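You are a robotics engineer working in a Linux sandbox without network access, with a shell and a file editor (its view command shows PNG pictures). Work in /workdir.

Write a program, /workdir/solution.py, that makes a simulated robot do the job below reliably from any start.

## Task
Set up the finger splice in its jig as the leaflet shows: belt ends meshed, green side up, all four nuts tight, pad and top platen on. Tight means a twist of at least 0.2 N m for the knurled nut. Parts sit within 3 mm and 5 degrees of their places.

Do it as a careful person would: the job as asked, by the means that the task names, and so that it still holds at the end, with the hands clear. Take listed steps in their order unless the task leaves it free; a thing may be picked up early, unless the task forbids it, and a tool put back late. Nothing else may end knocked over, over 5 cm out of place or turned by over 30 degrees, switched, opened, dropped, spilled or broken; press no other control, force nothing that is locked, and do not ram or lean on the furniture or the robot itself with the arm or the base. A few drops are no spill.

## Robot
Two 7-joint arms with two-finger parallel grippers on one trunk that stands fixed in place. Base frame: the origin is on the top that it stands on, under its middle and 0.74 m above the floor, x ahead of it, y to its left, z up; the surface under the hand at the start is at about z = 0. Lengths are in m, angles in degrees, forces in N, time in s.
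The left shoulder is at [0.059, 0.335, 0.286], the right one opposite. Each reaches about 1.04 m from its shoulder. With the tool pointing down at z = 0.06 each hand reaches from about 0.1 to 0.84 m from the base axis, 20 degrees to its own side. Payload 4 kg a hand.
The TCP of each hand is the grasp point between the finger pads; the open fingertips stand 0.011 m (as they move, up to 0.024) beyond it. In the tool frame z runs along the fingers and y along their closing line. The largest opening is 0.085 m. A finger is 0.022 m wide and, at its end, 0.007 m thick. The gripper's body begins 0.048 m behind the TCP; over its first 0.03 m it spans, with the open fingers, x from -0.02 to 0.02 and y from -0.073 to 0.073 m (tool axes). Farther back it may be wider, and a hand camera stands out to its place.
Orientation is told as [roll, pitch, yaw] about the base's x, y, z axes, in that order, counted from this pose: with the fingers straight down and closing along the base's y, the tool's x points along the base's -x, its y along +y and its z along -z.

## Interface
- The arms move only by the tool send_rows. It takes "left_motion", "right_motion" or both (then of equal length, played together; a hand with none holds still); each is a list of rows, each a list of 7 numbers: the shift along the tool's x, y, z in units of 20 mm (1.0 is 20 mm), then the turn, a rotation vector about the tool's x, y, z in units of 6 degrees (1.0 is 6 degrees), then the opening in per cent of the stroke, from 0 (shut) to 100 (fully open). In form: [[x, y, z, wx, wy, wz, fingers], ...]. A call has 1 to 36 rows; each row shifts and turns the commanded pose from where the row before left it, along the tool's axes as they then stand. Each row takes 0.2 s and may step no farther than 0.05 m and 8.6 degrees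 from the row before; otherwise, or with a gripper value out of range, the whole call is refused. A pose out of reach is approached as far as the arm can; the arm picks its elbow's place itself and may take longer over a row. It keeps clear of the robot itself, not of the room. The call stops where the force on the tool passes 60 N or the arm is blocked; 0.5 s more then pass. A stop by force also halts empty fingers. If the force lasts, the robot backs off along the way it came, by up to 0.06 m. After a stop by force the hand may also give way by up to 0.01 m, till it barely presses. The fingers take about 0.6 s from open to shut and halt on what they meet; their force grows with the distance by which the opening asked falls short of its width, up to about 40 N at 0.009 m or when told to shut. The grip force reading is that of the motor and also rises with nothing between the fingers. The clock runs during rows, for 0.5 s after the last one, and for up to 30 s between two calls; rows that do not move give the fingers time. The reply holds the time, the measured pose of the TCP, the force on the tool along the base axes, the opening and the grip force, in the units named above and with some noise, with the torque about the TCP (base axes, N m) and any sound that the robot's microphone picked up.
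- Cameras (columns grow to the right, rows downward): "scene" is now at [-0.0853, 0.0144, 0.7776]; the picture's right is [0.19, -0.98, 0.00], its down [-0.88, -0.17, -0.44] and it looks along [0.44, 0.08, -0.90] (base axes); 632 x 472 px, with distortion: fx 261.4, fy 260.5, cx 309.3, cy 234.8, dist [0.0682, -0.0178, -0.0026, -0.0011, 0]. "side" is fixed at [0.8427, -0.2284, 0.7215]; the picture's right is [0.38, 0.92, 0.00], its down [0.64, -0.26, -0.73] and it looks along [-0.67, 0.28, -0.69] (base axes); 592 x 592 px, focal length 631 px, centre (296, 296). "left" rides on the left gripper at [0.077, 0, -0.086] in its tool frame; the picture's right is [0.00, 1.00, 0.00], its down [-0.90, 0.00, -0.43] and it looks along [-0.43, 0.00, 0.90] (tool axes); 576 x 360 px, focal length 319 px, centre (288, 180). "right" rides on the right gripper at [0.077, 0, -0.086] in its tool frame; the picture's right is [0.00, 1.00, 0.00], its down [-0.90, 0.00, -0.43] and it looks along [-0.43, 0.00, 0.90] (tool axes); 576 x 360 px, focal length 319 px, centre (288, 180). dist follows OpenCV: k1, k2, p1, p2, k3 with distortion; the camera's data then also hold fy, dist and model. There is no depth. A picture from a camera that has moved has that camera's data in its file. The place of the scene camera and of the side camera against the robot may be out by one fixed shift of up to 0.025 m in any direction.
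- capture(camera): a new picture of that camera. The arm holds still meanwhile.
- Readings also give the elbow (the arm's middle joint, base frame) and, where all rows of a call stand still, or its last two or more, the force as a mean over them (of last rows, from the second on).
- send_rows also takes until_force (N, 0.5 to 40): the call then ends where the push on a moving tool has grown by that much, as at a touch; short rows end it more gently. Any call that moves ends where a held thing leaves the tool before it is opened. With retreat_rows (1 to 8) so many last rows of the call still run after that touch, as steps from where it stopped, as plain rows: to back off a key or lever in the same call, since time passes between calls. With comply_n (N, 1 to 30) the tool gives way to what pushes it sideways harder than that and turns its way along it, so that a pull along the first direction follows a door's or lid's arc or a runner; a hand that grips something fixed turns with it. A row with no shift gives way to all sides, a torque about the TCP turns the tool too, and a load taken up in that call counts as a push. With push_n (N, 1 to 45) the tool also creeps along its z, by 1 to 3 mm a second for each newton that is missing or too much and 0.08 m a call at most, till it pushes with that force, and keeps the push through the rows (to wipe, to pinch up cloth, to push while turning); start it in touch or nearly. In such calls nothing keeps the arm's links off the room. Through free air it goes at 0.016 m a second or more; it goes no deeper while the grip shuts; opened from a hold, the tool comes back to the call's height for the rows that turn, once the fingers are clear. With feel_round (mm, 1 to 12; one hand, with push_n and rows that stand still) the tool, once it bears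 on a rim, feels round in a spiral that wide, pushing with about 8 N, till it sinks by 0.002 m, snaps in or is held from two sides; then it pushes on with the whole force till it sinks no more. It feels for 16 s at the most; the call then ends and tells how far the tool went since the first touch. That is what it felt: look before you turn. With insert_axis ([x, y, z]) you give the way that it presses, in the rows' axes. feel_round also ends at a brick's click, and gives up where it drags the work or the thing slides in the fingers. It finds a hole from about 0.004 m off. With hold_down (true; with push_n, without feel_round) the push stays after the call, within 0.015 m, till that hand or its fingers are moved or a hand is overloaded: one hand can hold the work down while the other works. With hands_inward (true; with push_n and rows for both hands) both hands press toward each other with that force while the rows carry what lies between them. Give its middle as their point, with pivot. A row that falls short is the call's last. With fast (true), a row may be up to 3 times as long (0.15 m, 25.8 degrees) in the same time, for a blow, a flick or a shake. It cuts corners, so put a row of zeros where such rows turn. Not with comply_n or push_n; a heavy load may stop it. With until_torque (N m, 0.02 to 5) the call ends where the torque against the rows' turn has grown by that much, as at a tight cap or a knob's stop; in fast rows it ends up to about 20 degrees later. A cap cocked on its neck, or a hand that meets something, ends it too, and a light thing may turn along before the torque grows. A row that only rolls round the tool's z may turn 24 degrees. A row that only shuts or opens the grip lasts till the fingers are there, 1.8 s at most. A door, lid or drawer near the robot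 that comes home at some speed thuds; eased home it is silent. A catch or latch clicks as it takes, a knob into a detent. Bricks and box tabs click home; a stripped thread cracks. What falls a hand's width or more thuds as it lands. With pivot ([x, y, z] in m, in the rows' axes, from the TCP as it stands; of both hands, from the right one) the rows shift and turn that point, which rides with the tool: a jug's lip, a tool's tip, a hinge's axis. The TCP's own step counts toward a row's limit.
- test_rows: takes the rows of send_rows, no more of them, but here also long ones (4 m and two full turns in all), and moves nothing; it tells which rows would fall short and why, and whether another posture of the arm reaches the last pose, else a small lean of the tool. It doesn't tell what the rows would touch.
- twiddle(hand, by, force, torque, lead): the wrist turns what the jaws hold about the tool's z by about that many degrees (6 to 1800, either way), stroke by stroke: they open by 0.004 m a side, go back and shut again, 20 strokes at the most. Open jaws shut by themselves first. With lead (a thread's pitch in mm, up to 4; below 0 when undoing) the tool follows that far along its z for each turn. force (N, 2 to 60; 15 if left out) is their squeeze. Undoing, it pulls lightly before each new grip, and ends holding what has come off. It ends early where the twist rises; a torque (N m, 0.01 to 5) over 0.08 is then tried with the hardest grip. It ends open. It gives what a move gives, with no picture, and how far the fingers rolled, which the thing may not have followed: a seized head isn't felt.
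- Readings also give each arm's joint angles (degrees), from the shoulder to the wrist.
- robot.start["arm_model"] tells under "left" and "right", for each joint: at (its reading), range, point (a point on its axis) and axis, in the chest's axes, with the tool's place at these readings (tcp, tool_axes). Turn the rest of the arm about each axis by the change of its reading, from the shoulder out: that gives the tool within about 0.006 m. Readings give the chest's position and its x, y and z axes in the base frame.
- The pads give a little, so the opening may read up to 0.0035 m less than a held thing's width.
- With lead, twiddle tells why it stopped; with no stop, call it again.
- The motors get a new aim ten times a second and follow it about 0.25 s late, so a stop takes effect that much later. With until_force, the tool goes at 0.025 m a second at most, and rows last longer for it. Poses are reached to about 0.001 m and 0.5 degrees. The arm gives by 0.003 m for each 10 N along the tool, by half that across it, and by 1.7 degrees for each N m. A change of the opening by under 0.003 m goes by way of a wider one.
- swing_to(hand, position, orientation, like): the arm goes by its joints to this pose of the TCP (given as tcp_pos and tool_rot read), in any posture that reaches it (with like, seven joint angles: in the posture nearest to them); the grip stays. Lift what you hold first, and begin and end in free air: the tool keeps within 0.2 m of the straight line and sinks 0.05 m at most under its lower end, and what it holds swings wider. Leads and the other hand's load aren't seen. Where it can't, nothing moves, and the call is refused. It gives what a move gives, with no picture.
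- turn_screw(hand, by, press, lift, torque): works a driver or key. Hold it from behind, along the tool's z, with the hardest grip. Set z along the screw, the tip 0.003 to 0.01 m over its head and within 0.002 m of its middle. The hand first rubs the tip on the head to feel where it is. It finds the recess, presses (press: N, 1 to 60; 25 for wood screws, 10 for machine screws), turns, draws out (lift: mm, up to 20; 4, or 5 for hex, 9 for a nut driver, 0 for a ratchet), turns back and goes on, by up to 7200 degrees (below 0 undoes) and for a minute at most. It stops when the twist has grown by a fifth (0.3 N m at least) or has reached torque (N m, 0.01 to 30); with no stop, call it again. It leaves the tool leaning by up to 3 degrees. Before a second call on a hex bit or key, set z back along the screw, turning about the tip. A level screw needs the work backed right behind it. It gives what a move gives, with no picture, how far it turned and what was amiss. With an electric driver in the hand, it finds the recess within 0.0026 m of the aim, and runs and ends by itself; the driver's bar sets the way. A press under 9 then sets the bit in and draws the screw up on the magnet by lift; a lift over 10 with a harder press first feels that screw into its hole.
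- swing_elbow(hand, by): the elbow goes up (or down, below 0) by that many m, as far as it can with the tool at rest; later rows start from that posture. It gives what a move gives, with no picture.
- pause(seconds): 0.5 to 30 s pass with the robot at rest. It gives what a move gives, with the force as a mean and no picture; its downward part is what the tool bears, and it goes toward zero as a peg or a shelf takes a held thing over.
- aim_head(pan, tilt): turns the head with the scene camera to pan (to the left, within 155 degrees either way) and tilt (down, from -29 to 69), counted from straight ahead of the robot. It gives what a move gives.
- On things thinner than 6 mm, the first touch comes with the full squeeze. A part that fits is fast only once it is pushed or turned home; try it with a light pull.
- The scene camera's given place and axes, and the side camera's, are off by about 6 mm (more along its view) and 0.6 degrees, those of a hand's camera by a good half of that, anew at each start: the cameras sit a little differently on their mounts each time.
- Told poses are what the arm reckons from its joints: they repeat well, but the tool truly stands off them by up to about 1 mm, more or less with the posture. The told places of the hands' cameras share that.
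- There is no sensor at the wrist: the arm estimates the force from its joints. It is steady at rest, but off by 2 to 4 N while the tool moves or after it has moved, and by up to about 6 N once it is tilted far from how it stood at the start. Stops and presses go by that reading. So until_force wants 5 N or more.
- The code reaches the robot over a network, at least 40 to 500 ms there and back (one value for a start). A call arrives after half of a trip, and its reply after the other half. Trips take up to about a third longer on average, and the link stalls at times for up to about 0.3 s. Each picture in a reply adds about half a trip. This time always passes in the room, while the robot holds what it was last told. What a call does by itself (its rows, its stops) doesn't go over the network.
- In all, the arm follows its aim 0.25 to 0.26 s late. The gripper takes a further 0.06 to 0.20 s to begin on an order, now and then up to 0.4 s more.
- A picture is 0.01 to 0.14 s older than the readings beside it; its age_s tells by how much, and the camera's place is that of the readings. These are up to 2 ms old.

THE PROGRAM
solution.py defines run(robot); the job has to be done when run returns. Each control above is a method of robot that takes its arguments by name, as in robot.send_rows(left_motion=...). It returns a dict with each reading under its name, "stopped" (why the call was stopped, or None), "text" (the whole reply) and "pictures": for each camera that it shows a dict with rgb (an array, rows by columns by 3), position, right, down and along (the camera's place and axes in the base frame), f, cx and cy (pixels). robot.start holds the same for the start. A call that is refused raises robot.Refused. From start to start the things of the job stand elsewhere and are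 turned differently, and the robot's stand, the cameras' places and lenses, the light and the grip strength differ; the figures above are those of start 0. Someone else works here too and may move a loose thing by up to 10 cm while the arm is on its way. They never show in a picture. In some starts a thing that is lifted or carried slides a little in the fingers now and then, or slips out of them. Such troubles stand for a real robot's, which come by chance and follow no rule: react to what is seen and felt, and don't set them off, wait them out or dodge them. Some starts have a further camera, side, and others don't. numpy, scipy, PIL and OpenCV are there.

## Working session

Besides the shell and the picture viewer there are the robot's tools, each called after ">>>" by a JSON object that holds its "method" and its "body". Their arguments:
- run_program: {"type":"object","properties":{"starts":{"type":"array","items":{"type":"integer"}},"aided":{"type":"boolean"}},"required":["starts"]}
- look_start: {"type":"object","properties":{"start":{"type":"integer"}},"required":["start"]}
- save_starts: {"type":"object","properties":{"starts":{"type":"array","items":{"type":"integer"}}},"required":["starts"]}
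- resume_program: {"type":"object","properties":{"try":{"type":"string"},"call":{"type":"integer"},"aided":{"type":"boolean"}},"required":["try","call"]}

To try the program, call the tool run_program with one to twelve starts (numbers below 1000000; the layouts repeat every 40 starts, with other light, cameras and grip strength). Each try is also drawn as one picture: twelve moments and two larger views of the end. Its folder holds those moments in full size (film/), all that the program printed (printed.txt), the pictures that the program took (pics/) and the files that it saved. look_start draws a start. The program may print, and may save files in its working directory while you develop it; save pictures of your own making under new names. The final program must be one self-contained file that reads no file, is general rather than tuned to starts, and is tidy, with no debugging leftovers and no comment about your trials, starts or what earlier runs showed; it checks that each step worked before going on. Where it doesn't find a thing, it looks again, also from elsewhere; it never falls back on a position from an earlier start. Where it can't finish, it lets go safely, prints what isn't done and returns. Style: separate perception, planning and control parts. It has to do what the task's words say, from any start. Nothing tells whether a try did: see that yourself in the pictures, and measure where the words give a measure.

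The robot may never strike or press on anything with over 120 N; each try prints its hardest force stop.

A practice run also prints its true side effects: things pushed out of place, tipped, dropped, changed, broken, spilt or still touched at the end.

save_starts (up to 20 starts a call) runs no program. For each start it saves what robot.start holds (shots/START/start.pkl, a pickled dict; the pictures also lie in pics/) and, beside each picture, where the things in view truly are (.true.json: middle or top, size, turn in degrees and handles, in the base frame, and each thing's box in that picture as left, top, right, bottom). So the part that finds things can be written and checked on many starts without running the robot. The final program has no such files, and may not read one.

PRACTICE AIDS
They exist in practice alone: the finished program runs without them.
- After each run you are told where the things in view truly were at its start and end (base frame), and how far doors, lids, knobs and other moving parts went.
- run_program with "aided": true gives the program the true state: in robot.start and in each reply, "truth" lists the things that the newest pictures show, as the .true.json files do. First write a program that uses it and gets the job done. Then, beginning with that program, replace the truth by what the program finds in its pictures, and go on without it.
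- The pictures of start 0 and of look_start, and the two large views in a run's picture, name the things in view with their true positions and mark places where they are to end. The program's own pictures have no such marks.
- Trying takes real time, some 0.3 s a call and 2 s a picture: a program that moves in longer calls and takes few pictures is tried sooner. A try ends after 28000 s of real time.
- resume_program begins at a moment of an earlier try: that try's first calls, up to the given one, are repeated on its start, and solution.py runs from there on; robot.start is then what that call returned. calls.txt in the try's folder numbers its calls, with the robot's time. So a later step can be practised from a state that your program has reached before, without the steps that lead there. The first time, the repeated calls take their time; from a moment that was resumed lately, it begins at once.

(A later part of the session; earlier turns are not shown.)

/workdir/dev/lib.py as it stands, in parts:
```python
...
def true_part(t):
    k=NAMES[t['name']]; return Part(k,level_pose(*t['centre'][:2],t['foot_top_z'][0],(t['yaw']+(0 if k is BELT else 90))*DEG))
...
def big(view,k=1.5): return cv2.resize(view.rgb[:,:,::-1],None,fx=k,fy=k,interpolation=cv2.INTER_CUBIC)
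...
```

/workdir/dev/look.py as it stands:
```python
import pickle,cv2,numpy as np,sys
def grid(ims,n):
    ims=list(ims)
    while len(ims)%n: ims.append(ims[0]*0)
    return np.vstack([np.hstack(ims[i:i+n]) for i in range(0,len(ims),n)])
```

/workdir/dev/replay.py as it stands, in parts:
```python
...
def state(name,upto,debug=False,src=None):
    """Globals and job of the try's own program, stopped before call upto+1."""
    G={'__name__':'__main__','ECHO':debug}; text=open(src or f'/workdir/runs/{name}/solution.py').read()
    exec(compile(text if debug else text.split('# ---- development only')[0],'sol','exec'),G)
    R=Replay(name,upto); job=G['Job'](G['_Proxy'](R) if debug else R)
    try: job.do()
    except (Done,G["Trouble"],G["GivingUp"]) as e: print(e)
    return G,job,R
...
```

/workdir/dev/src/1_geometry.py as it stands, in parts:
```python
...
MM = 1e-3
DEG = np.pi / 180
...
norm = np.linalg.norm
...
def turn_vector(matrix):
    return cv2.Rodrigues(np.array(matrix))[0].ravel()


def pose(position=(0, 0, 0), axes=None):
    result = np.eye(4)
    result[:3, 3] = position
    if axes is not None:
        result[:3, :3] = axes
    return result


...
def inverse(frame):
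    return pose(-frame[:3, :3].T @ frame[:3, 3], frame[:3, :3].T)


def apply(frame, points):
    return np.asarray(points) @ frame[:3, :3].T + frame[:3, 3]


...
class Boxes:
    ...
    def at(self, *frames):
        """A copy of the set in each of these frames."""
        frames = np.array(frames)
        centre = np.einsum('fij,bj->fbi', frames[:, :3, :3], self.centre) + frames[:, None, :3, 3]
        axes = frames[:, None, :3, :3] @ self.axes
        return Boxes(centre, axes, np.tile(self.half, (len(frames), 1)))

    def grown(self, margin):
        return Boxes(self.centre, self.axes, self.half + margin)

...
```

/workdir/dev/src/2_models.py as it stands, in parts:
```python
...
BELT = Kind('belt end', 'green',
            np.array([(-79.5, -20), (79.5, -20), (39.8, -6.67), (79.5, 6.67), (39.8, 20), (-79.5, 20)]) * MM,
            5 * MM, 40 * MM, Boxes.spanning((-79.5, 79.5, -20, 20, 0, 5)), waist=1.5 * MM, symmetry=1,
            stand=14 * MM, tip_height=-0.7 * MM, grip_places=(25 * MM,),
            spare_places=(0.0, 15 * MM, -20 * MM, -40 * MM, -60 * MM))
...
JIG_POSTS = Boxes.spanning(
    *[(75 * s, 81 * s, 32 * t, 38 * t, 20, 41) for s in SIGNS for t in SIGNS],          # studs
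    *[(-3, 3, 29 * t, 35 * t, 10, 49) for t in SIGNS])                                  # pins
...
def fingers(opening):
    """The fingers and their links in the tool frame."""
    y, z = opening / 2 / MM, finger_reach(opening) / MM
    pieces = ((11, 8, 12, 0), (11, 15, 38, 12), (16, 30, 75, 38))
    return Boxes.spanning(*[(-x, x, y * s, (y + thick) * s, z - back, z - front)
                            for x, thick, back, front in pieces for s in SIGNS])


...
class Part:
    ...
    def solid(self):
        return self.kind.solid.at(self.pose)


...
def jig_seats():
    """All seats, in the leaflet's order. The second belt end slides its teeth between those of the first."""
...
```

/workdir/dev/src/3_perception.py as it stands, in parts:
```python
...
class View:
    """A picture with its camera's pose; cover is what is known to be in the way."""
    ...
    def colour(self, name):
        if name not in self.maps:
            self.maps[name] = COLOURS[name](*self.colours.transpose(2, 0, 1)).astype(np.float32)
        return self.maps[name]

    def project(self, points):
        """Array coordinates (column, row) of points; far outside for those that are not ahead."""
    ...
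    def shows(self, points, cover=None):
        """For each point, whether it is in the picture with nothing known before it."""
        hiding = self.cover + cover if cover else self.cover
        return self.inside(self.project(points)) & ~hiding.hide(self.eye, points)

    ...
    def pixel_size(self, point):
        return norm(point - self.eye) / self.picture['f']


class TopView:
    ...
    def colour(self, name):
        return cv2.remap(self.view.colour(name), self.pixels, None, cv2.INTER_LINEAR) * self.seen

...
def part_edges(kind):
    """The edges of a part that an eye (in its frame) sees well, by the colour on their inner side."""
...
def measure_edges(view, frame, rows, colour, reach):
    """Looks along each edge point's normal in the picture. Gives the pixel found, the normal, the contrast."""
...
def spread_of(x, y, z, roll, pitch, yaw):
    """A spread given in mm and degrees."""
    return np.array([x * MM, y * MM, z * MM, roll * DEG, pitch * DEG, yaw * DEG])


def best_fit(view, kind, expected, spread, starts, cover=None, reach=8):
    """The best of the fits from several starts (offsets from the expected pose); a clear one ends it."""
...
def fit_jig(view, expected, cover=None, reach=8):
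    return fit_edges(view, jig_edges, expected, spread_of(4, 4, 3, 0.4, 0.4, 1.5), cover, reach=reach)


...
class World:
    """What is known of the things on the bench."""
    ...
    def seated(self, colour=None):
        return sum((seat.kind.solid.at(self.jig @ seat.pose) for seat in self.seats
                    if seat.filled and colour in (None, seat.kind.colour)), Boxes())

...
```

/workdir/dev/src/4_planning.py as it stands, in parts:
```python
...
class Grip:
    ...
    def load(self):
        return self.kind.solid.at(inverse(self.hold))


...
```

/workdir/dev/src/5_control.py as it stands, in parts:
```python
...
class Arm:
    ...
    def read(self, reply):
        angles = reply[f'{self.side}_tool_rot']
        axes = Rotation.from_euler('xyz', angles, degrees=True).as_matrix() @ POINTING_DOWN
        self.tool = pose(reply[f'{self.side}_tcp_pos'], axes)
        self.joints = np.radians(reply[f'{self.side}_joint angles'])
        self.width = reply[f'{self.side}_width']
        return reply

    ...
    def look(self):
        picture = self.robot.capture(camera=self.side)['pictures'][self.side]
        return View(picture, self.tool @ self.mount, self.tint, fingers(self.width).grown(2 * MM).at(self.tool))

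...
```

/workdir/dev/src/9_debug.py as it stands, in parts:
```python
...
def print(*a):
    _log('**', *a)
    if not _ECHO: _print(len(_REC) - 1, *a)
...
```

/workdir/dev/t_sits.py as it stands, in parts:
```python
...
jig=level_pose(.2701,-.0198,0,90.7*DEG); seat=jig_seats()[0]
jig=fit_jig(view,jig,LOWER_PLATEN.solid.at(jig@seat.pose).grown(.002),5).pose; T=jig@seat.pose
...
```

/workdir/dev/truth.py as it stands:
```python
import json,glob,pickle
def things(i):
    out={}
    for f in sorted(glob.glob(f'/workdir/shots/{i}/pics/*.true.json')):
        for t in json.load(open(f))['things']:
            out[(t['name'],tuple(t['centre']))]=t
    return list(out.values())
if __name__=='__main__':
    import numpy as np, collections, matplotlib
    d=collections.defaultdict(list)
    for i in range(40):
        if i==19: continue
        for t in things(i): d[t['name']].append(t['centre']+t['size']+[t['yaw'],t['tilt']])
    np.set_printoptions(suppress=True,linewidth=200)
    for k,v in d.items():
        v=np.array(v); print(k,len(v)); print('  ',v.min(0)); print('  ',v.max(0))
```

```bash
cd /workdir/dev; cat lib.py replay.py t_true.py t_plan.py edit.py show.py t_calls.py; ls /workdir /workdir/runs* | head -80
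```

```text
import sys,glob,pickle,json,time
sys.path.insert(0,'/workdir/dev')
for _f in sorted(glob.glob('/workdir/dev/src/[1-6]*.py')): exec(compile(open(_f).read(),_f,'exec'))
from truth import things
from look import grid
np.set_printoptions(precision=2,suppress=True,linewidth=200)
NAMES={'lower platen':LOWER_PLATEN,'fingered belt end':BELT,'clamp bar':BAR,'knurled nut':NUT,'silicone pad':PAD,'top platen':TOP_PLATEN}
def true_part(t):
    k=NAMES[t['name']]; return Part(k,level_pose(*t['centre'][:2],t['foot_top_z'][0],(t['yaw']+(0 if k is BELT else 90))*DEG))
def true_leaflet(t): return level_pose(*t['centre'][:2],0,(t['yaw']+90)*DEG)@pose((-.0965,0,0))
IDS=[i for i in range(40) if i!=19]
def draw(im,view,edges,T,k=1.5,col=(0,0,255),cover=None):
    for rows in edges(apply(inverse(T),view.eye)).values():
        X=apply(T,rows[:,:3]); X=X[view.shows(X,cover)]
        for q in view.project(X): cv2.circle(im,tuple(int(v*16) for v in (q+.5)*k-.5),12,col,-1,cv2.LINE_AA,4)
def big(view,k=1.5): return cv2.resize(view.rgb[:,:,::-1],None,fx=k,fy=k,interpolation=cv2.INTER_CUBIC)
def pic(run,name):
    p=json.load(open(f'/workdir/runs/{run}/pics/{name}.json')); p['rgb']=cv2.imread(f'/workdir/runs/{run}/pics/{name}.png')[:,:,::-1].copy(); return p
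"""python3 replay.py TRY : runs the current sources on the recorded replies of a try."""
import sys,glob,pickle,re,cv2,numpy as np
class Done(BaseException): pass
def load(name):
    d=f'/workdir/runs/{name}'; rec=pickle.load(open(d+'/rec.pkl','rb'))
    files=sorted(glob.glob(d+'/pics/*.png'),key=lambda f:int(re.search(r'/(\d+)_\w+\.png',f).group(1)))
    first=[f for f in files if '/000_' in f]; rest=[f for f in files if '/000_' not in f]
    for n,(c,k,r) in enumerate(rec):
        if isinstance(r,dict):
            for cam,p in r.get('pictures',{}).items():
                p['file']=d+f'/pics/000_{cam}.png' if n==0 else rest.pop(0); assert cam in p['file']
    return rec
def with_rgb(r):
    r=dict(r); r['pictures']={c:dict(p,rgb=cv2.imread(p['file'])[:,:,::-1].copy()) for c,p in r.get('pictures',{}).items()}; return r
class Replay:
    replay=True
    class Refused(Exception): pass
    def __init__(s,name,upto=10**9): s.rec=load(name); s.start=with_rgb(s.rec[0][2]); s.n=0; s.upto=upto
    def __getattr__(s,name):
        def call(**k):
            s.n+=1
            if s.n>=len(s.rec) or s.n>s.upto or s.rec[s.n][0]!=name: raise Done(f'replay ends at {s.n}: {name}')
            r=s.rec[s.n][2]
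            if isinstance(r,str): raise s.Refused(r)
            return with_rgb(r)
        return call
def state(name,upto,debug=False,src=None):
    """Globals and job of the try's own program, stopped before call upto+1."""
    G={'__name__':'__main__','ECHO':debug}; text=open(src or f'/workdir/runs/{name}/solution.py').read()
    exec(compile(text if debug else text.split('# ---- development only')[0],'sol','exec'),G)
    R=Replay(name,upto); job=G['Job'](G['_Proxy'](R) if debug else R)
    try: job.do()
    except (Done,G["Trouble"],G["GivingUp"]) as e: print(e)
    return G,job,R
if __name__=='__main__':
    state(sys.argv[1],int(sys.argv[2]) if sys.argv[2:] else 10**9,True,'/workdir/solution.py')
from lib import *
import replay,re,os
def views(name):
    """(n, view, job) at each 'sits' call of a run"""
    lines=open(f'/workdir/runs/{name}/log.txt').read().split('\n'); ns=[int(l[:3]) for l in lines if 'sits =' in l]
    for n in ns:
        G,job,R=replay.state(name,n-1); R.upto=10**9; R.n=n-1
        arm=[a for a in job.arms if not a.parked][0]; v=arm.look(); seat=next(s for s in job.world.seats if not s.filled); k=job.world.seats.index(seat)
        yield dict(name=name,n=n,picture=v.picture,camera=v.camera,tint=v.tint,tool=arm.tool,width=arm.width,jig=job.world.jig,k=k)
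        if k>=2: break
import contextlib,io
out=[]
for s in (0,1,5,8,9,16,2,4):
    with contextlib.redirect_stdout(io.StringIO()): out+=list(views(f'012_start{s}'))
pickle.dump(out,open('sits.pkl','wb'))
from lib import *
import sys
JIGS=pickle.load(open('jigs.pkl','rb'))
class FakeArm:
    def __init__(s,st,side):
        s.side=side; s.chain=Chain(st['arm_model'][side],pose(st['chest position'],np.transpose(st['chest axes'])))
        s.joints=s.chain.zero; s.tool=s.chain.tool; s.width=.085; s.parked=False
    @property
    def body(s): return gripper(s.width)
    def elbow_up(s):
        for k in range(60):
            T,pts,ax=s.chain.forward(s.joints); J=np.hstack([np.cross(ax,T[:3,3]-pts),ax]); n=np.linalg.svd(J.T)[2][-1]
            g=(np.cross(ax[:3],pts[3]-pts[:3])[:,2]*n[:3]).sum()
            if abs(g)<2e-3: break
            t=s.chain.follow(s.joints+n*np.sign(g)*.05,[s.tool])
            if t is None: break
            s.joints=t[-1]
    def go(s,path):
        t=s.chain.follow(s.joints,path)
        if t is None: print('  stuck',(s.joints/DEG).round()); return
        s.joints=t[-1]; s.tool=path[-1]; s.parked=False
import os
VERB=os.environ.get('V')
def why(P,parts,seat,view):
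    stops=P.free_stops(seat,view); print('  WHY',seat.kind.name,'seat',(P.world.jig@seat.pose)[:2,3],'stops',len(stops),np.unique(np.round([s[:2,3] for s in stops],2),axis=0).tolist())
    for arm in P.arms:
        S=P.space(arm); print('   ',arm.side,(arm.joints/DEG).round())
        for part in parts: print('      ',part.pose[:2,3],[sum(np.isfinite(S.grasp(part,g)[0]) for g in grips_of(part.kind,l*DEG)).item() for l in range(0,61,10)])
def run(i,seed=None):
    st=pickle.load(open(f'/workdir/shots/{i}/start.pkl','rb')); T=things(i); w=World(); w.jig=JIGS[i]
    w.leaflet=true_leaflet([t for t in T if t['name']=='leaflet'][0]); w.parts=[true_part(t) for t in T if t['name'] in NAMES]
    w.clutter=lambda *a:0.
    view=View(st['pictures']['scene']); f=find_jig(view,w.jig[:2,3],.06); sh=w.jig[:3,3]-f[:3,3]
    view=View(st['pictures']['scene'],mount=inverse(view.told)@shifted(view.told,sh))
    arms=[FakeArm(st,h) for h in('left','right')]; P=Planner(w,arms); out=[]
    def park(a):
        if a.parked: return
        r=P.space(a).route(a.chain.parked)
        if r is None: out.append('NOPARK'); return
        a.go(sum(r,[])); a.parked=True
    for a in arms:
        a.go(line(a.tool,shifted(a.tool,UP*max(0,.4-a.tool[2,3])))); park(a)
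    t0=time.time(); worst=0
    for seat in w.seats:
        for k in range(3):
            [a.elbow_up() for a in arms]; parts=w.loose(seat.kind); t1=time.time()
            if not parts: out.append('none'); break
            p=next(P.direct_plans(parts,seat),None) or next(P.fetch_plans(parts,seat,view),None); worst=max(worst,time.time()-t1)
            if p is None and VERB: why(P,parts,seat,view)
            if p is None: out.append(f'FAIL {seat.kind.name} {[(q.pose[:2,3],round(yaw_of(q.pose)/DEG)) for q in parts]}'); break
            for a in arms:
                if a is not p.arm: park(a)
            p.arm.go(p.path); p.arm.go(line(p.arm.tool,above(p.goal)@p.grip.hold)); p.arm.width=seat.kind.width+.008
            lean=round(slope_of(p.grip.hold)/DEG); extra=round(p.grip.cost-4*lean*DEG,2)
            out.append(p.arm.side[0]+('' if p.seated else 'F')+(f'{lean}' if lean else '')+(f'+{extra}' if extra>.01 else '')+(f'~{len(p.approach)}' if len(p.approach)>1 else '')+('^' if max(f[2,3] for f in p.path[len(sum(p.approach,[])):])>.15 else ''))
            if p.seated: w.parts.remove(p.part); break
            p.part.pose=p.goal
        seat.filled=True
    for a in arms: park(a)
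    print(i,' '.join(out),f'| {time.time()-t0:.0f}s worst {worst:.1f}',[(a.joints[[0,2,4]]/DEG).round() for a in arms],flush=True)
if __name__=='__main__':
    for i in (map(int,sys.argv[1:]) if sys.argv[1:] else IDS): run(i)
def sub(f,a,b):
    f='/workdir/dev/src/'+[n for n in __import__('os').listdir('/workdir/dev/src') if n.startswith(str(f))][0]
    s=open(f).read(); assert s.count(a)==1,(f,s.count(a),a); open(f,'w').write(s.replace(a,b))
def between(f,a,b,new):
    """replaces from a (included) up to b (left out)"""
    f='/workdir/dev/src/'+[n for n in __import__('os').listdir('/workdir/dev/src') if n.startswith(str(f))][0]
    s=open(f).read(); assert s.count(a)==1,(f,s.count(a),a); i=s.index(a); j=s.index(b,i) if b else len(s); open(f,'w').write(s[:i]+new+s[j:])
"""show.py scale cols RUN:call ... -> /tmp/a.png"""
from lib import *
import replay
k=float(sys.argv[1]); cols=int(sys.argv[2]); ims=[]; cache={}
for a in sys.argv[3:]:
    name,n=a.split(':'); rec=cache.setdefault(name,None) or replay.load(name); cache[name]=rec
    c,kw,r=rec[int(n)]; im=cv2.imread(r['pictures'][kw['camera']]['file']); f=k*576/im.shape[1] if im.shape[0]==360 else k*360/im.shape[0]
    im=cv2.resize(im,None,fx=f,fy=f,interpolation=cv2.INTER_CUBIC); t=np.zeros((int(360*k+.5),int(576*k+.5),3),np.uint8); t[:im.shape[0],:im.shape[1]]=im[:t.shape[0],:t.shape[1]]
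    cv2.putText(t,a,(5,15),0,.5,(255,0,0),1); ims.append(t)
while len(ims)%cols: ims.append(ims[0]*0)
cv2.imwrite('/tmp/a.png',np.vstack([np.hstack(ims[i:i+cols]) for i in range(0,len(ims),cols)]))
from lib import *
import replay
rec=replay.load(sys.argv[1]); a,b=map(int,sys.argv[2:4])
s0=rec[0][2]
def tool(r,side): return pose(r[f'{side}_tcp_pos'],Rotation.from_euler('xyz',r[f'{side}_tool_rot'],degrees=True).as_matrix()@POINTING_DOWN)
def told(p): return pose(p['position'],Rotation.from_matrix(np.column_stack([p['right'],p['down'],p['along']])).as_matrix())
tfc={s:inverse(told(s0['pictures'][s]))@tool(s0,s) for s in('left','right')}
print({s:inverse(tfc[s])[:3,3]*1000 for s in tfc})
def show(T): return np.r_[T[:3,3]*1000,Rotation.from_matrix(T[:3,:3]@POINTING_DOWN).as_euler('xyz',degrees=True)]
last={}
for n,(c,k,r) in enumerate(rec):
    if not isinstance(r,dict): continue
    if c=='capture' and k['camera']!='scene':
        s=k['camera']; T=told(r['pictures'][s])@tfc[s]; last[s]=T
        if a<=n<=b: print(n,'  look      ',show(T))
    elif c in('send_rows','twiddle','swing_elbow','pause'):
        s=k.get('hand') or ('left' if 'left_motion' in k else 'right'); T=tool(r,s)
        if a<=n<=b:
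            d=''
            if c=='send_rows':
                X=last[s].copy()
                for row in k[f'{s}_motion']: X=X@pose(np.array(row[:3])*.02,turn(np.array(row[3:6])*6*DEG))
                d=f"rows {len(k[f'{s}_motion'])} asked {show(X)-show(last[s])} err {(show(T)-show(X))[:3]}"
            print(n,c[:4],f"{r['t']:7.1f}",show(T),d,'F',np.array(r[f'{s}_wrist_force']),'w',r[f'{s}_width'],k.get('until_force',''),(r['stopped'] or '')[:30])
        last[s]=T
/workdir:
dev
pics
runs
shots
solution.py
start0

/workdir/runs:
002_start1
004_start0
005_start0
006_start0
007_start0
008_start0
009_start0
010_start0
011_start0
011_start1
012_start0
012_start1
012_start16
012_start2
012_start22
012_start3
012_start33
012_start4
012_start5
012_start7
012_start8
012_start9
```

```bash
cd /workdir/dev; cat t_sits.py | head -40; python3 - <<'E'
from lib import *
S=pickle.load(open('sits.pkl','rb'))
seats=jig_seats()
ims=[]
for d in S:
    if d['k']==0: continue
    seat=seats[d['k']]; 
    v=View(d['picture'],d['camera'],d['tint'],fingers(d['width']).grown(2*MM).at(d['tool']))
    w=World(); w.jig=d['jig']
    for s in w.seats[:d['k']]: s.filled=True
    place=w.jig@seat.pose
    f=fit_jig(v,w.jig,(w.seated()+BELT.solid.at(place)).grown(2*MM),reach=5); jig=f.pose
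    place=jig@seat.pose
    cover=w.seated().grown(-.5*MM)+JIG_POSTS.at(jig).grown(1.5*MM)+w.seated('green').grown(2*MM)
    fit=best_fit(v,BELT,place,spread_of(2,2,.1,.1,.1,2),[pose()],cover,4)
    rows=part_edges(BELT)(apply(inverse(fit.pose),v.eye))['green']; rows=rows[v.shows(apply(fit.pose,rows[:,:3]),cover)]
    found,normal,contrast=measure_edges(v,fit.pose,rows,'green',3)
    miss=((found-v.project(apply(fit.pose,rows[:,:3])))*normal).sum(1)
    keys=[(round(r[3],1),round(r[4],1),round(r[2]*1000,1)) for r in rows]
    out={}
    for k,m,c in zip(keys,miss,contrast):
        if c>5: out.setdefault(k,[]).append(m)
    print(d['name'],d['n'],d['k'],'eye',(apply(inverse(place),v.eye)*1000).round(),'px',round(v.pixel_size(place[:3,3])*1000,2),'fit',((inverse(place)@fit.pose)[:3,3]*1000).round(1),round(fit.share,2))
    print('    ',{(float(k[0]),float(k[1]),float(k[2])):(round(float(np.median(m)),2),len(m)) for k,m in out.items()})
E
```

```text
from lib import *
tint=View(pic('010_start0','034_right')).tint
view=View(pic('010_start0','085_right'),tint,small_pose(spread_of(-1.6,-3.2,1.1,-.1,-.16,-.06)))
jig=level_pose(.2701,-.0198,0,90.7*DEG); seat=jig_seats()[0]
jig=fit_jig(view,jig,LOWER_PLATEN.solid.at(jig@seat.pose).grown(.002),5).pose; T=jig@seat.pose
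im=big(view,2); draw(im,view,part_edges(LOWER_PLATEN),T,2,(0,0,255))
m=cv2.resize((view.colour('brown')*255).astype(np.uint8),None,fx=2,fy=2)
cv2.imwrite('/tmp/a.png',np.vstack([im,cv2.cvtColor(m,cv2.COLOR_GRAY2BGR)])[:, 150:1000])
f=best_fit(view,LOWER_PLATEN,T,spread_of(2,2,.2,.2,.2,2),[pose()],JIG_POSTS.at(jig).grown(.0015),4); print((inverse(T)@f.pose)[:3,3]*1000,f.share,f.count)
012_start0 82 1 eye [-137.   -2.  157.] px 0.65 fit [2.2 0.  0. ] 0.94
     {(0.0, -1.0, 5.0): (0.85, 51), (0.3, 0.9, 5.0): (-0.01, 23), (0.3, -0.9, 5.0): (-0.22, 12), (0.0, 1.0, 5.0): (0.36, 39), (-1.0, -0.0, 1.5): (-0.12, 13)}
012_start0 135 2 eye [-122.   -3.  168.] px 0.65 fit [1.8 0.4 0. ] 1.0
     {(0.0, -1.0, 5.0): (0.57, 39), (0.0, 1.0, 5.0): (0.48, 38), (-1.0, -0.0, 1.5): (-0.02, 13)}
012_start1 109 1 eye [ 16.  -2. 162.] px 0.51 fit [-1.3  0.1  0. ] 0.81
     {(0.0, -1.0, 5.0): (0.34, 36), (0.0, 1.0, 5.0): (1.07, 35), (-1.0, -0.0, 5.0): (-0.0, 13)}
012_start1 142 2 eye [-136.    1.  161.] px 0.66 fit [2.5 0.6 0. ] 0.64
     {(0.0, -1.0, 5.0): (1.91, 35), (0.0, 1.0, 5.0): (0.04, 38), (-1.0, -0.0, 1.5): (-0.04, 13)}
012_start5 87 1 eye [-131.   -3.  158.] px 0.64 fit [1.8 0.2 0. ] 0.97
     {(0.0, -1.0, 5.0): (0.38, 51), (0.3, 0.9, 5.0): (0.02, 24), (0.3, -0.9, 5.0): (-0.13, 13), (0.0, 1.0, 5.0): (0.62, 39), (-1.0, -0.0, 1.5): (-0.08, 13)}
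012_start5 118 2 eye [-128.   -3.  159.] px 0.64 fit [ 0.  -0.4  0. ] 0.57
     {(0.0, -1.0, 5.0): (0.04, 39), (0.0, 1.0, 5.0): (1.59, 39)}
012_start8 87 1 eye [-136.   -1.  161.] px 0.66 fit [ 1.5 -0.3  0. ] 0.94
     {(0.0, -1.0, 5.0): (0.27, 51), (0.3, 0.9, 5.0): (0.02, 25), (0.3, -0.9, 5.0): (-0.13, 13), (0.0, 1.0, 5.0): (0.56, 39), (-1.0, -0.0, 1.5): (-0.01, 13)}
012_start8 114 2 eye [-133.   -3.  159.] px 0.65 fit [-0.  -0.3  0. ] 0.62
     {(0.0, -1.0, 5.0): (0.03, 40), (0.0, 1.0, 5.0): (1.35, 39)}
012_start9 86 1 eye [-136.   -1.  165.] px 0.67 fit [ 2. -0.  0.] 0.97
     {(0.0, -1.0, 5.0): (0.33, 51), (0.3, 0.9, 5.0): (-0.03, 24), (0.3, -0.9, 5.0): (-0.27, 13), (0.0, 1.0, 5.0): (0.51, 39), (-1.0, -0.0, 1.5): (-0.14, 13)}
012_start9 120 2 eye [-143.   -1.  161.] px 0.67 fit [-0.  -0.5  0. ] 0.59
     {(0.0, -1.0, 5.0): (0.02, 40), (0.0, 1.0, 5.0): (1.34, 39)}
012_start16 93 1 eye [-135.    1.  163.] px 0.66 fit [ 1.6 -0.1  0. ] 0.75
     {(0.0, -1.0, 5.0): (0.24, 51), (0.3, 0.9, 5.0): (0.51, 24), (0.3, -0.9, 5.0): (0.08, 13), (0.0, 1.0, 5.0): (1.44, 39), (-1.0, -0.0, 1.5): (0.17, 13)}
012_start16 120 2 eye [-131.    2.  161.] px 0.65 fit [-0.5  0.3  0. ] 0.63
     {(0.0, -1.0, 5.0): (2.17, 37), (0.0, 1.0, 5.0): (0.04, 39), (-1.0, -0.0, 1.5): (0.14, 13)}
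012_start2 84 1 eye [ 12.  -2. 155.] px 0.49 fit [-1.4  0.1  0. ] 0.8
     {(0.0, -1.0, 5.0): (0.35, 35), (0.0, 1.0, 5.0): (1.18, 34), (-1.0, -0.0, 5.0): (-0.03, 13)}
012_start4 85 1 eye [ 18.   1. 160.] px 0.51 fit [-1.2  0.2  0. ] 0.72
     {(0.0, -1.0, 5.0): (1.53, 36), (0.0, 1.0, 5.0): (0.05, 36), (-1.0, -0.0, 5.0): (0.01, 13)}
```

```bash
cd /workdir/dev; python3 - <<'E'
from lib import *
S=pickle.load(open('sits.pkl','rb'))
seats=jig_seats()
ims=[]
for d in S:
    if d['k']==0: continue
    seat=seats[d['k']]; 
    v=View(d['picture'],d['camera'],d['tint'],fingers(d['width']).grown(2*MM).at(d['tool']))
    w=World(); w.jig=d['jig']
    for s in w.seats[:d['k']]: s.filled=True
    place=w.jig@seat.pose
    f=fit_jig(v,w.jig,(w.seated()+BELT.solid.at(place)).grown(2*MM),reach=5); jig=f.pose
    rel=inverse(w.jig)@jig
    print(d['name'],d['n'],d['k'],(rel[:3,3]*1000).round(1),(turn_vector(rel[:3,:3])/DEG).round(2),round(f.share,2),f.count)
    if (d['name'],d['k']) in (('012_start0',1),('012_start2',1)):
        place=jig@seat.pose
        im=big(v,4); 
        for z,c in ((0,(255,0,0)),(5,(0,0,255))):
            P=v.project(apply(place,np.column_stack([BELT.outline,np.full(6,z*MM)])))
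            cv2.polylines(im,[np.int32(((P+.5)*4-.5)*16)],True,c,1,cv2.LINE_AA,4)
        lo=np.maximum(P.min(0)*4-120,0).astype(int); 
        ims.append(cv2.resize(im[lo[1]:lo[1]+1200,lo[0]:lo[0]+640],(640,1200)))
cv2.imwrite('/tmp/a.png',np.hstack(ims))
E
grep -h -A30 -i "truly" /workdir/runs/012_start0/*.txt | head -5; ls /workdir/runs/012_start0
```

```text
012_start0 82 1 [-0.1 -1.4  0.2] [-0.04  0.16 -0.09] 1.0 53
012_start0 135 2 [0.7 1.3 0.2] [ 0.07 -0.15 -0.08] 1.0 35
012_start1 109 1 [ 0.9  0.9 -0.1] [-0.01  0.02 -0.26] 1.0 121
012_start1 142 2 [ 1.  -0.4 -0.3] [-0.06 -0.11 -0.06] 0.91 50
012_start5 87 1 [-0.  -0.7 -0. ] [-0.    0.1   0.37] 1.0 49
012_start5 118 2 [ 0.6 -0.2 -0. ] [-0.04 -0.15  0.3 ] 0.95 53
012_start8 87 1 [-0.9 -0.   0.1] [-0.03  0.14 -0.02] 1.0 46
012_start8 114 2 [ 0.  -0.1  0.1] [-0.11  0.04 -0.04] 0.93 52
012_start9 86 1 [-0.1 -0.2  0.1] [-0.03  0.11 -0.05] 1.0 51
012_start9 120 2 [-0.5  0.7 -0.2] [-0.04 -0.01  0.01] 0.98 80
012_start16 93 1 [-0.9 -0.1 -0.5] [-0.08  0.06 -0.  ] 0.91 40
012_start16 120 2 [ 0.7 -0.2 -0.5] [ 0.03 -0.04 -0.03] 1.0 40
012_start2 84 1 [-0.1  0.3 -0.1] [ 0.01  0.06 -0.03] 1.0 115
012_start4 85 1 [-0.2 -0.1 -0.1] [-0.06  0.03  0.03] 1.0 116
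calls.txt
film
film.png
log.txt
pics
printed.txt
rec.pkl
solution.py
```

View /tmp/a.png

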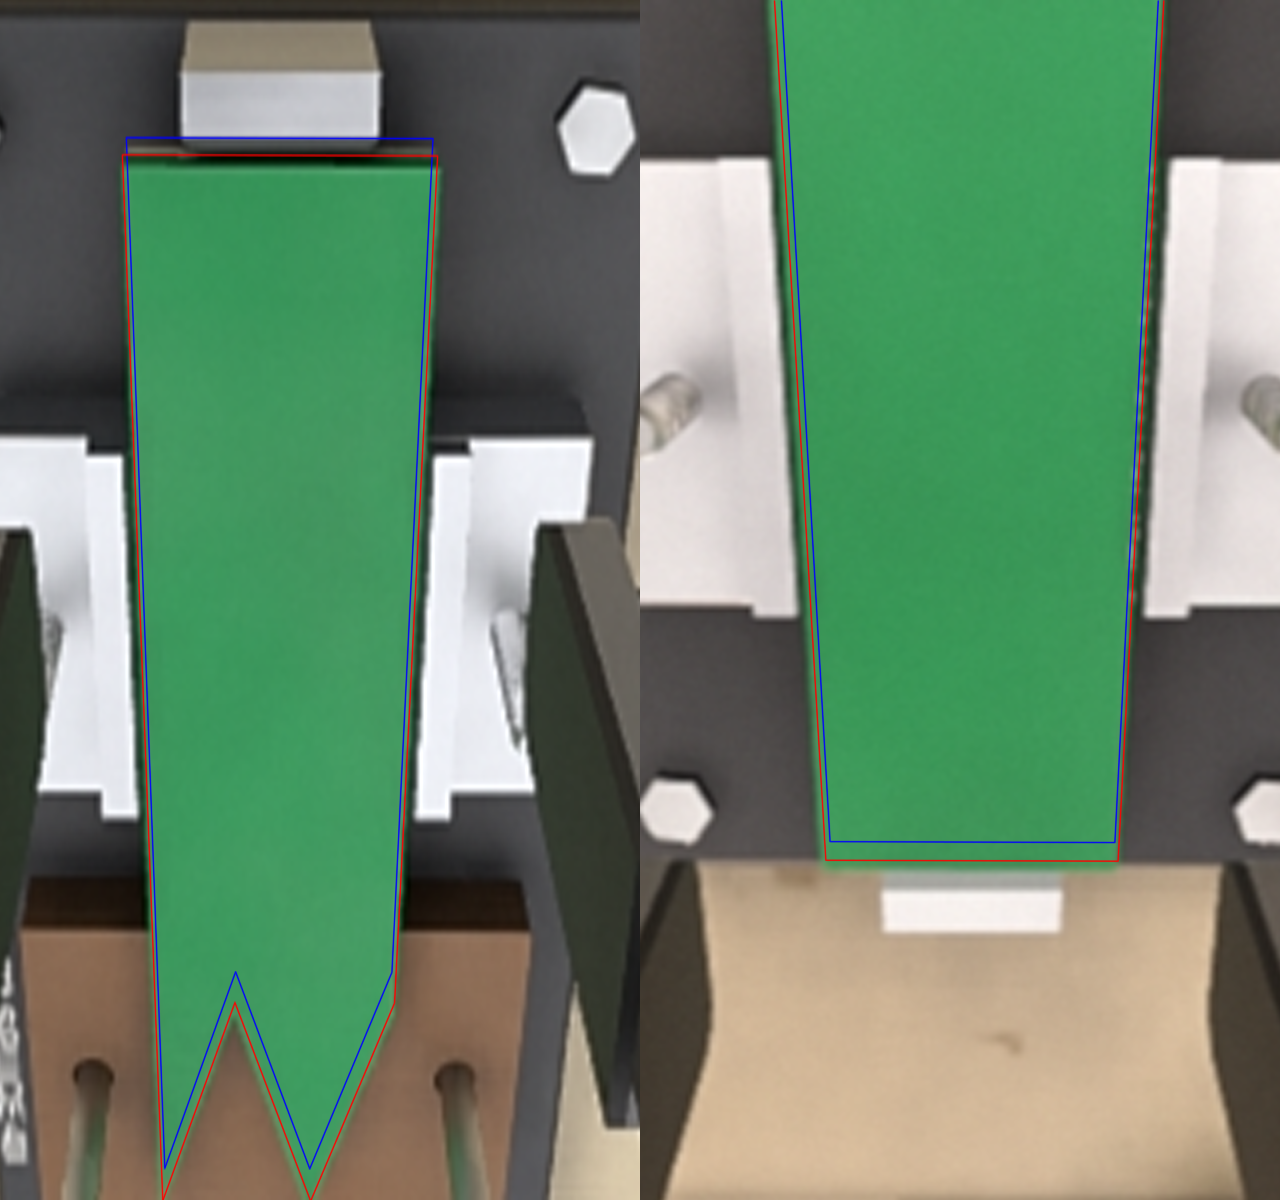

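```bash
cd /workdir/dev; python3 - <<'E'
from lib import *
for t in things(0):
    if 'belt' in t['name']: print(t)
E
grep -n "belt" -A14 /workdir/runs/012_start0/log.txt | sed -n 1,90p | cut -c1-200
```

```text
{'name': 'fingered belt end', 'centre': [0.218, 0.27, 0.017], 'size': [0.159, 0.04, 0.005], 'yaw': -90.0, 'tilt': 0, 'foot_top_z': [0.014, 0.019], 'box': [385, 265, 480, 300]}
{'name': 'fingered belt end', 'centre': [0.292, 0.27, 0.017], 'size': [0.159, 0.04, 0.005], 'yaw': -90.0, 'tilt': 0, 'foot_top_z': [0.014, 0.019], 'box': [407, 291, 507, 330]}
{'name': 'green belting coil', 'centre': [0.585, 0.5, 0.02], 'size': [0.19, 0.185, 0.04], 'yaw': -60.0, 'tilt': 0, 'foot_top_z': [0.0, 0.04]}
11: 36    69  note = 0.6 [('lower', 131, 29, 0, 12), ('belt ', 296, 272, 14, 14), ('belt ', 222, 274, 14, 13), ('clamp', 123, -116, 0, 12), ('clamp', 435, 306, 0, 15), ('nut', 354, -254, 0, 14), ('nut
12- 36    69  get_bearings = shift [ 4.4 -2.3  0. ] leaflet [465.2 -88.    0.    0.    0.   -3. ]
13- 36    69  fill ===== lower platen real 79
14- 37    69   plan_now = right seat [131.3  29.8   0.    0.    0.   52. ] lean 0 play 0.007 at [12.  0. 22.] legs 1 [ 58.  26.   3. 117.  -2.  36. -98.]
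15- 39    76   note = 0.17 [('clamp', 123, -116, 0, 12), ('lower', 129, 28, 0), ('nut', 96, -92, 0, 6)]
16- 40    76   plan_now = right seat [129.   28.3   0.   -0.    0.   54. ] lean 0 play 0.007 at [12.  0. 22.] legs 1 [ 62.  30. -22. 116.  19.  37. -45.]
17- 42    82   feel = False [ 0.3 -0.  -0.2]
18- 43    82   best_fit = [-0.  -0.1  0.1 -0.   0.   0. ] 1.0 132
19- 45    85   shut = True 0.0564
20- 46    86   feel = False [-0.2  0.2 -0.2]
21- 48    88   fit_held = [-0.3  0.1 -0.1  0.3  0.1 -0.3] 0.99 110
22- 50    91     > send_rows ['stopped in row 9 (right hand): the held thing left the tool; the commanded pose is now the measured one']
23- 50    91   ** Trying again: the lower platen slipped out of the right hand.
24- 52    94   feel = False [0.6 0.3 0.5]
25- 53    94   note = 0.2 [('clamp', 123, -116, 0, 12), ('nut', 354, -254, 0, 14), ('nut', 416, -67, 0, 14), ('nut', 394, 181, 0, 14), ('top p', 389, -168, 0, 14), ('nut', 96, -92, 0, 6), ('lower', 28
--
29: 54    94  fill ===== belt end real 117
30- 55    94   plan_now = right seat [222.3 274.9  14.    0.    0.  -90. ] lean 0 play 0.007 at [-58.   0.  22.] legs 1 [ 47.  28. -10. 115.   7.  38. -61.]
31: 57    98   note = 0.17 [('belt ', 296, 272, 14, 14), ('clamp', 435, 306, 0, 15), ('belt ', 218, 271, 14), ('nut', 383, 325, 0, 3), ('nut', 334, 397, 0)]
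32- 59   104   plan_now = right seat [218.6 271.4  14.1  -0.    0.  -89.2] lean 0 play 0.007 at [-58.   0.  22.] legs 1 [ 70.  65. -21.  39.  20.  78.   6.]
33- 61   108   feel = False [ 1.  -0.   0.3]
34- 62   108   best_fit = [-0.5  0.4  0.  -0.   0.  -0.1] 1.0 72
35- 65   112   shut = True 0.0403
36- 66   113   feel = False [ 0.1 -0.6 -1.1]
37- 68   114   fit_held = [-0.2 -0.5 -0.1 -0.1 -0.  -0.5] 1.0 46
38- 71   117   fit_held = [-0.2  0.   0.6 -0.1 -0.1  0. ] 1.0 46
39- 71   117   fit_jig = [-0.3 -1.4 -0.2  0.   0.  -0. ] 1.0 42
40- 73   120   feel = False [0.1 0.3 0.6]
41- 74   120   fit_held = [-0.1 -0.1  0.2 -0.1  0.1 -0.1] 1.0 45
42- 74   120   fit_jig = [-0.3 -1.1 -0.3 -0.  -0.  -0.1] 1.0 26
43- 78   126   feel = True [-0.2  0.2  3.9]
44- 78   126   lower = True [-0.2  0.2  1.4]
45- 82   129   fit_jig = [-0.1 -1.4  0.2 -0.   0.2 -0.1] 1.0 53
--
49: 82   129  fill ===== belt end real 170
50- 83   129   plan_now = right seat [296.7 272.4  14.    0.    0.  -90. ] lean 0 play 0.007 at [-58.   0.  22.] legs 1 [ 49.  39. -23.  97.  20.  48.  10.]
51: 85   132   note = 0.17 [('nut', 394, 181, 0, 14), ('belt ', 292, 271, 14), ('clamp', 434, 298, -7), ('nut', 333, 396, 0)]
52- 86   132   plan_now = right seat [292.5 271.4  14.1  -0.    0.  -89.3] lean 0 play 0.007 at [-58.   0.  22.] legs 1 [ 66.  70. -20.  28.  19.  84.  15.]
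53- 88   138   feel = False [-0.5  1.3  0.9]
54- 89   138   best_fit = [-0.6  0.1  0.   0.   0.  -0.1] 0.99 70
55- 92   142   shut = True 0.0403
56- 93   143   feel = False [-0.2  0.2 -0.2]
57- 95   144   fit_held = [-0.  -0.7 -0.2 -0.  -0.1 -0.7] 1.0 45
58- 98   150   fit_held = [-0.2  0.1  0.5 -0.1 -0.   0. ] 0.98 44
59- 98   150   fit_jig = [ 0.3  1.6 -0.3 -0.  -0.  -0. ] 1.0 40
60-100   154   feel = False [-1.1 -0.8  0.4]
61-101   154   fit_held = [ 0.1 -0.8  3.3 -0.6 -2.3 -0.5] 0.93 39
62-101   154   fit_jig = [ 0.7  1.5 -0.4  0.   0.  -0. ] 1.0 25
63-105   157   fit_held = [-0.1  0.1  1.5  0.  -1.2  0. ] 1.0 42
64-105   157   fit_jig = [ 0.6  1.4 -0.   0.  -0.   0. ] 1.0 25
65-108   161   feel = True [-0.3  1.   5.7]
```

```bash
cd /workdir/dev; cat > t_beltviews.py <<'E'
from lib import *
import replay,re,contextlib,io
out=[]
for s in (0,1,2,4,5,8,9,16):
    name=f'012_start{s}'
    lines=open(f'/workdir/runs/{name}/log.txt').read().split('\n')
    i0=next(i for i,l in enumerate(lines) if '===== belt' in l)
    n_note=next(int(l[:3]) for l in lines[i0:] if 'note = 0.17' in l)
    ib=next(i for i in range(i0,len(lines)) if 'best_fit' in lines[i]); n_close=int(lines[ib][:3])
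    n_note=[int(l[:3]) for l in lines[i0:ib] if 'note = 0.17' in l][-1]
    n_held=next(int(l[:3]) for l in lines[ib:] if 'fit_held' in l)
    for tag,n in (('hover',n_note),('close',n_close),('held',n_held)):
        with contextlib.redirect_stdout(io.StringIO()): G,job,R=replay.state(name,n-1)
        R.upto=10**9; R.n=n-1
        arm=[a for a in job.arms if not a.parked][0]; v=arm.look()
        if tag=='held': P=arm.load_pose
        else:
            c=[true_part(t) for t in things(s) if t['name']=='fingered belt end']
            P=min(c,key=lambda p:norm((p.pose-arm.tool)[:2,3])).pose
        out.append(dict(name=name,n=n,tag=tag,picture=v.picture,camera=v.camera,tint=v.tint,tool=arm.tool,width=arm.width,P=P))
pickle.dump(out,open('beltviews.pkl','wb'))
E
python3 - < t_beltviews.py; cat > t_bw.py <<'E'
from lib import *
for d in pickle.load(open('beltviews.pkl','rb')):
    v=View(d['picture'],d['camera'],d['tint'],fingers(d['width']).grown(2*MM).at(d['tool']))
    fit=best_fit(v,BELT,d['P'],spread_of(6,6,.05,.05,.05,5),[pose()],None,12)
    rows=part_edges(BELT)(apply(inverse(fit.pose),v.eye))['green']; rows=rows[v.shows(apply(fit.pose,rows[:,:3]))]
    found,normal,contrast=measure_edges(v,fit.pose,rows,'green',3)
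    miss=((found-v.project(apply(fit.pose,rows[:,:3])))*normal).sum(1)
    keys=[(round(r[3],1),round(r[4],1),round(r[2]*1000,1)) for r in rows]
    out={}
    for k,m,c in zip(keys,miss,contrast):
        if c>5: out.setdefault(k,[]).append(m)
    free=best_fit(v,BELT,fit.pose,spread_of(6,6,5,1,3,5),[pose()],None,5)
    print(d['name'][4:],d['tag'],'eye',(apply(inverse(fit.pose),v.eye)*1000).round(),'fit',((inverse(d['P'])@fit.pose)[:2,3]*1000).round(1),'%.2f'%fit.share,'free z %.1f'%((inverse(fit.pose)@free.pose)[2,3]*1000),' '.join(f'({k[0]:.1f},{k[1]:.0f},{k[2]:.0f}):{np.median(m):.2f}' for k,m in out.items()))
E
python3 - < t_bw.py
```

```text
start0 hover eye [-143.    3.  161.] fit [0.2 0.5] 0.97 free z 0.9 (0.0,-1,5):0.17 (0.3,1,5):-0.07 (0.3,-1,5):-0.08 (0.0,1,5):0.28 (-1.0,-0,2):-0.15
start0 close eye [-139.   -1.  108.] fit [0.1 1. ] 1.00 free z 1.0 (0.0,-1,5):0.40 (0.0,1,5):0.46 (-1.0,-0,2):0.02
start0 held eye [-139.   -2.  106.] fit [ 1.7 -0.5] 1.00 free z -0.6 (0.0,-1,5):-0.19 (0.0,1,5):-0.23 (-1.0,-0,2):0.01
start1 hover eye [ 22.   3. 168.] fit [-0.9 -1.2] 1.00 free z 1.6 (0.0,-1,5):0.29 (0.0,1,5):0.38 (-1.0,-0,5):-0.00
start1 close eye [ 19.  -3. 114.] fit [-1.2 -1.2] 0.95 free z 1.1 (0.0,-1,5):0.13 (0.0,1,5):0.84 (-1.0,-0,5):-0.02
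start1 held eye [ 18.  -2. 111.] fit [0.3 0.1] 1.00 free z 0.6 (0.0,-1,5):0.25 (0.0,1,5):0.42 (-1.0,-0,5):0.03
start2 hover eye [ 13.   1. 159.] fit [-0.9 -0.2] 1.00 free z 1.1 (0.0,-1,5):0.23 (0.0,1,5):0.28 (-1.0,-0,5):-0.01
start2 close eye [ 15.  -3. 106.] fit [-1.  -0.1] 1.00 free z 0.7 (0.0,-1,5):0.18 (0.0,1,5):0.66 (-1.0,-0,5):-0.01
start2 held eye [ 14.  -2. 104.] fit [ 0.4 -0.1] 1.00 free z -0.2 (0.0,-1,5):-0.13 (0.0,1,5):-0.07 (-1.0,-0,5):0.01
start4 hover eye [ 23.   1. 164.] fit [-0.8 -0.1] 1.00 free z 1.1 (0.0,-1,5):0.23 (0.0,1,5):0.28 (-1.0,-0,5):0.02
start4 close eye [ 19.  -0. 110.] fit [-1.  -0.3] 1.00 free z 0.8 (0.0,-1,5):0.46 (0.0,1,5):0.37 (-1.0,-0,5):-0.02
start4 held eye [ 18.   0. 109.] fit [ 1.3 -0.2] 1.00 free z -0.3 (0.0,-1,5):-0.26 (0.0,1,5):-0.14 (-1.0,-0,5):-0.04
start5 hover eye [-130.    6.  162.] fit [0.1 0.2] 0.97 free z 0.8 (0.0,-1,5):0.18 (0.3,1,5):0.01 (0.3,-1,5):-0.06 (0.0,1,5):0.22 (-1.0,-0,2):-0.03
start5 close eye [-133.   -1.  109.] fit [-0.2  0.6] 0.99 free z 1.0 (0.0,-1,5):0.41 (0.0,1,5):0.61 (-1.0,-0,2):0.01
start5 held eye [-132.   -2.  107.] fit [ 1.4 -0.2] 1.00 free z -0.1 (0.0,-1,5):-0.03 (0.0,1,5):-0.04 (-1.0,-0,2):-0.00
start8 hover eye [-133.    9.  164.] fit [-0.6  0.5] 0.99 free z 0.7 (0.0,-1,5):0.17 (0.3,1,5):0.03 (0.3,-1,5):0.06 (0.0,1,5):0.26 (-1.0,-0,2):0.05
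start8 close eye [-135.   -2.  111.] fit [-0.9  0.5] 0.89 free z 1.4 (0.0,-1,5):0.30 (0.0,1,5):0.95 (-1.0,-0,2):-0.04
start8 held eye [-136.   -1.  109.] fit [2.  1.1] 1.00 free z -0.5 (0.0,-1,5):-0.16 (0.0,1,5):-0.19 (-1.0,-0,2):0.01
start9 hover eye [-135.    1.  170.] fit [-0.7 -0.1] 0.97 free z 0.6 (0.0,-1,5):0.12 (0.3,1,5):-0.05 (0.3,-1,5):-0.03 (0.0,1,5):0.21 (-1.0,-0,2):-0.01
start9 close eye [-137.   -2.  116.] fit [-1.  -0.3] 1.00 free z 1.0 (0.0,-1,5):0.41 (0.0,1,5):0.41 (-1.0,-0,2):0.00
start9 held eye [-137.   -1.  115.] fit [1.1 0.3] 1.00 free z -0.3 (0.0,-1,5):-0.08 (0.0,1,5):-0.08 (-1.0,-0,2):-0.02
start16 hover eye [-136.   12.  169.] fit [-0.9 -0.2] 0.96 free z 0.5 (0.0,-1,5):0.15 (0.3,1,5):-0.24 (0.3,-1,5):-0.28 (0.0,1,5):0.22 (-1.0,-0,2):-0.09
start16 close eye [-134.    1.  114.] fit [-1.3 -0.2] 1.00 free z 1.2 (0.0,-1,5):0.25 (0.0,1,5):0.49 (-1.0,-0,2):0.02
start16 held eye [-134.    2.  113.] fit [1.6 0.3] 1.00 free z -0.7 (0.0,-1,5):-0.23 (0.0,1,5):-0.26 (-1.0,-0,2):-0.05
```

```bash
cd /workdir/dev; cat > t_g.py <<'E'
from lib import *
import lib
S=pickle.load(open('sits.pkl','rb')); seats=jig_seats()
B=pickle.load(open('beltviews.pkl','rb'))
def mk(d,g):
    v=View(d['picture'],d['camera'],d['tint'],fingers(d['width']).grown(2*MM).at(d['tool']))
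    return v
for g in (1,1.5,2.2):
    print('gamma',g)
    out=[]
    for d in S:
        if d['k']==0: continue
        seat=seats[d['k']]; v=mk(d,g)
        w=World(); w.jig=d['jig']
        for s in w.seats[:d['k']]: s.filled=True
        place=w.jig@seat.pose
        jig=fit_jig(v,w.jig,(w.seated()+BELT.solid.at(place)).grown(2*MM),reach=5).pose; place=jig@seat.pose
        v.colour('green'); v.rgb=255*(v.rgb/255.)**g
        cover=w.seated().grown(-.5*MM)+JIG_POSTS.at(jig).grown(1.5*MM)+w.seated('green').grown(2*MM)
        f=best_fit(v,BELT,place,spread_of(2,2,3,.3,3,2),[pose()],cover,5); rel=inverse(place)@f.pose
        e=apply(rel,[(-.0795,0,0),(.0795,0,0)])*1000
        out.append(f"{d['name'][9:]}/{d['k']}: x{rel[0,3]*1000:.1f} z {e[0,2]:.1f} {e[1,2]:.1f} s{f.share:.2f}")
    print(' | '.join(out)); out={}
    for d in B:
        v=mk(d,g); v.colour('green'); v.rgb=255*(v.rgb/255.)**g
        fit=best_fit(v,BELT,d['P'],spread_of(6,6,.05,.05,.05,5),[pose()],None,12)
        free=best_fit(v,BELT,fit.pose,spread_of(6,6,5,1,3,5),[pose()],None,5)
        out.setdefault(d['tag'],[]).append('%.1f/%.1f'%((inverse(d['P'])@fit.pose)[0,3]*1000,(inverse(fit.pose)@free.pose)[2,3]*1000))
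    for k,o in out.items(): print('  ',k,*o)
E
python3 - < t_g.py
```

```text
gamma 1
0/1: x0.7 z 3.9 0.5 s0.99 | 0/2: x1.1 z 2.5 2.3 s0.94 | 1/1: x0.3 z 2.6 2.8 s1.00 | 1/2: x1.8 z 2.0 8.8 s0.94 | 5/1: x0.7 z 3.0 0.5 s0.98 | 5/2: x3.3 z 1.0 8.1 s0.98 | 8/1: x0.5 z 2.8 0.5 s0.97 | 8/2: x3.3 z 0.8 7.6 s0.98 | 9/1: x0.9 z 3.1 0.3 s0.97 | 9/2: x3.6 z 1.2 8.0 s0.94 | 16/1: x-0.1 z 4.4 1.6 s0.97 | 16/2: x-1.2 z 2.1 9.0 s0.94 | 2/1: x0.2 z 2.7 2.7 s1.00 | 4/1: x0.4 z 2.5 2.8 s1.00
   hover 0.2/0.9 -0.9/1.6 -0.9/1.1 -0.8/1.1 0.1/0.8 -0.6/0.7 -0.7/0.6 -0.9/0.5
   close 0.1/1.0 -1.2/1.1 -1.0/0.7 -1.0/0.8 -0.2/1.0 -0.9/1.4 -1.0/1.0 -1.3/1.2
   held 1.7/-0.6 0.3/0.6 0.4/-0.2 1.3/-0.3 1.4/-0.1 2.0/-0.5 1.1/-0.3 1.6/-0.7
gamma 1.5
0/1: x1.6 z 2.4 0.1 s0.99 | 0/2: x1.5 z 1.9 1.4 s1.00 | 1/1: x-0.3 z 2.0 1.5 s1.00 | 1/2: x2.5 z 0.6 8.4 s0.96 | 5/1: x1.3 z 1.9 0.2 s0.97 | 5/2: x3.8 z 0.1 7.8 s0.99 | 8/1: x0.9 z 1.9 0.3 s0.99 | 8/2: x3.7 z -0.0 7.4 s0.99 | 9/1: x1.4 z 2.0 0.1 s0.97 | 9/2: x4.1 z 0.3 7.7 s0.94 | 16/1: x0.7 z 2.8 1.2 s0.97 | 16/2: x-0.4 z 0.7 8.3 s0.98 | 2/1: x-0.3 z 2.0 1.5 s1.00 | 4/1: x-0.3 z 1.7 1.7 s1.00
   hover 0.9/1.0 -1.1/1.7 -1.0/1.1 -1.0/1.2 0.6/0.9 -0.0/0.8 -0.0/0.6 -0.5/0.8
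   close -0.2/1.0 -1.4/1.2 -1.3/0.8 -1.2/0.9 -0.5/1.1 -1.3/1.4 -1.4/1.0 -1.6/1.1
   held 1.4/0.1 -0.0/1.0 0.2/0.3 1.1/0.1 1.1/0.5 1.6/0.0 0.7/0.3 1.3/0.3
gamma 2.2
0/1: x1.9 z 1.7 -0.2 s0.99 | 0/2: x1.7 z 1.6 1.0 s1.00 | 1/1: x-0.9 z 1.4 1.0 s1.00 | 1/2: x3.0 z -0.4 8.0 s0.96 | 5/1: x1.4 z 1.6 0.1 s0.97 | 5/2: x4.0 z -0.2 7.7 s1.00 | 8/1: x1.0 z 1.6 0.2 s0.99 | 8/2: x3.8 z -0.3 7.4 s1.00 | 9/1: x1.5 z 1.6 -0.0 s0.97 | 9/2: x4.2 z -0.1 7.7 s0.96 | 16/1: x1.3 z 1.7 0.8 s0.97 | 16/2: x0.1 z -0.4 8.0 s0.99 | 2/1: x-0.9 z 1.5 1.1 s1.00 | 4/1: x-0.9 z 1.1 1.4 s1.00
   hover 1.1/1.3 -1.5/1.6 -1.3/1.1 -1.4/1.3 0.7/1.3 0.2/1.2 0.2/1.1 -0.2/1.1
   close -0.5/1.1 -1.9/1.2 -1.6/0.8 -1.6/1.0 -0.8/1.1 -1.5/1.4 -1.7/1.0 -1.9/1.0
   held 1.1/1.8 -0.5/1.7 -0.2/0.8 0.7/0.4 0.8/2.2 1.4/1.9 0.4/2.1 1.1/1.5
```

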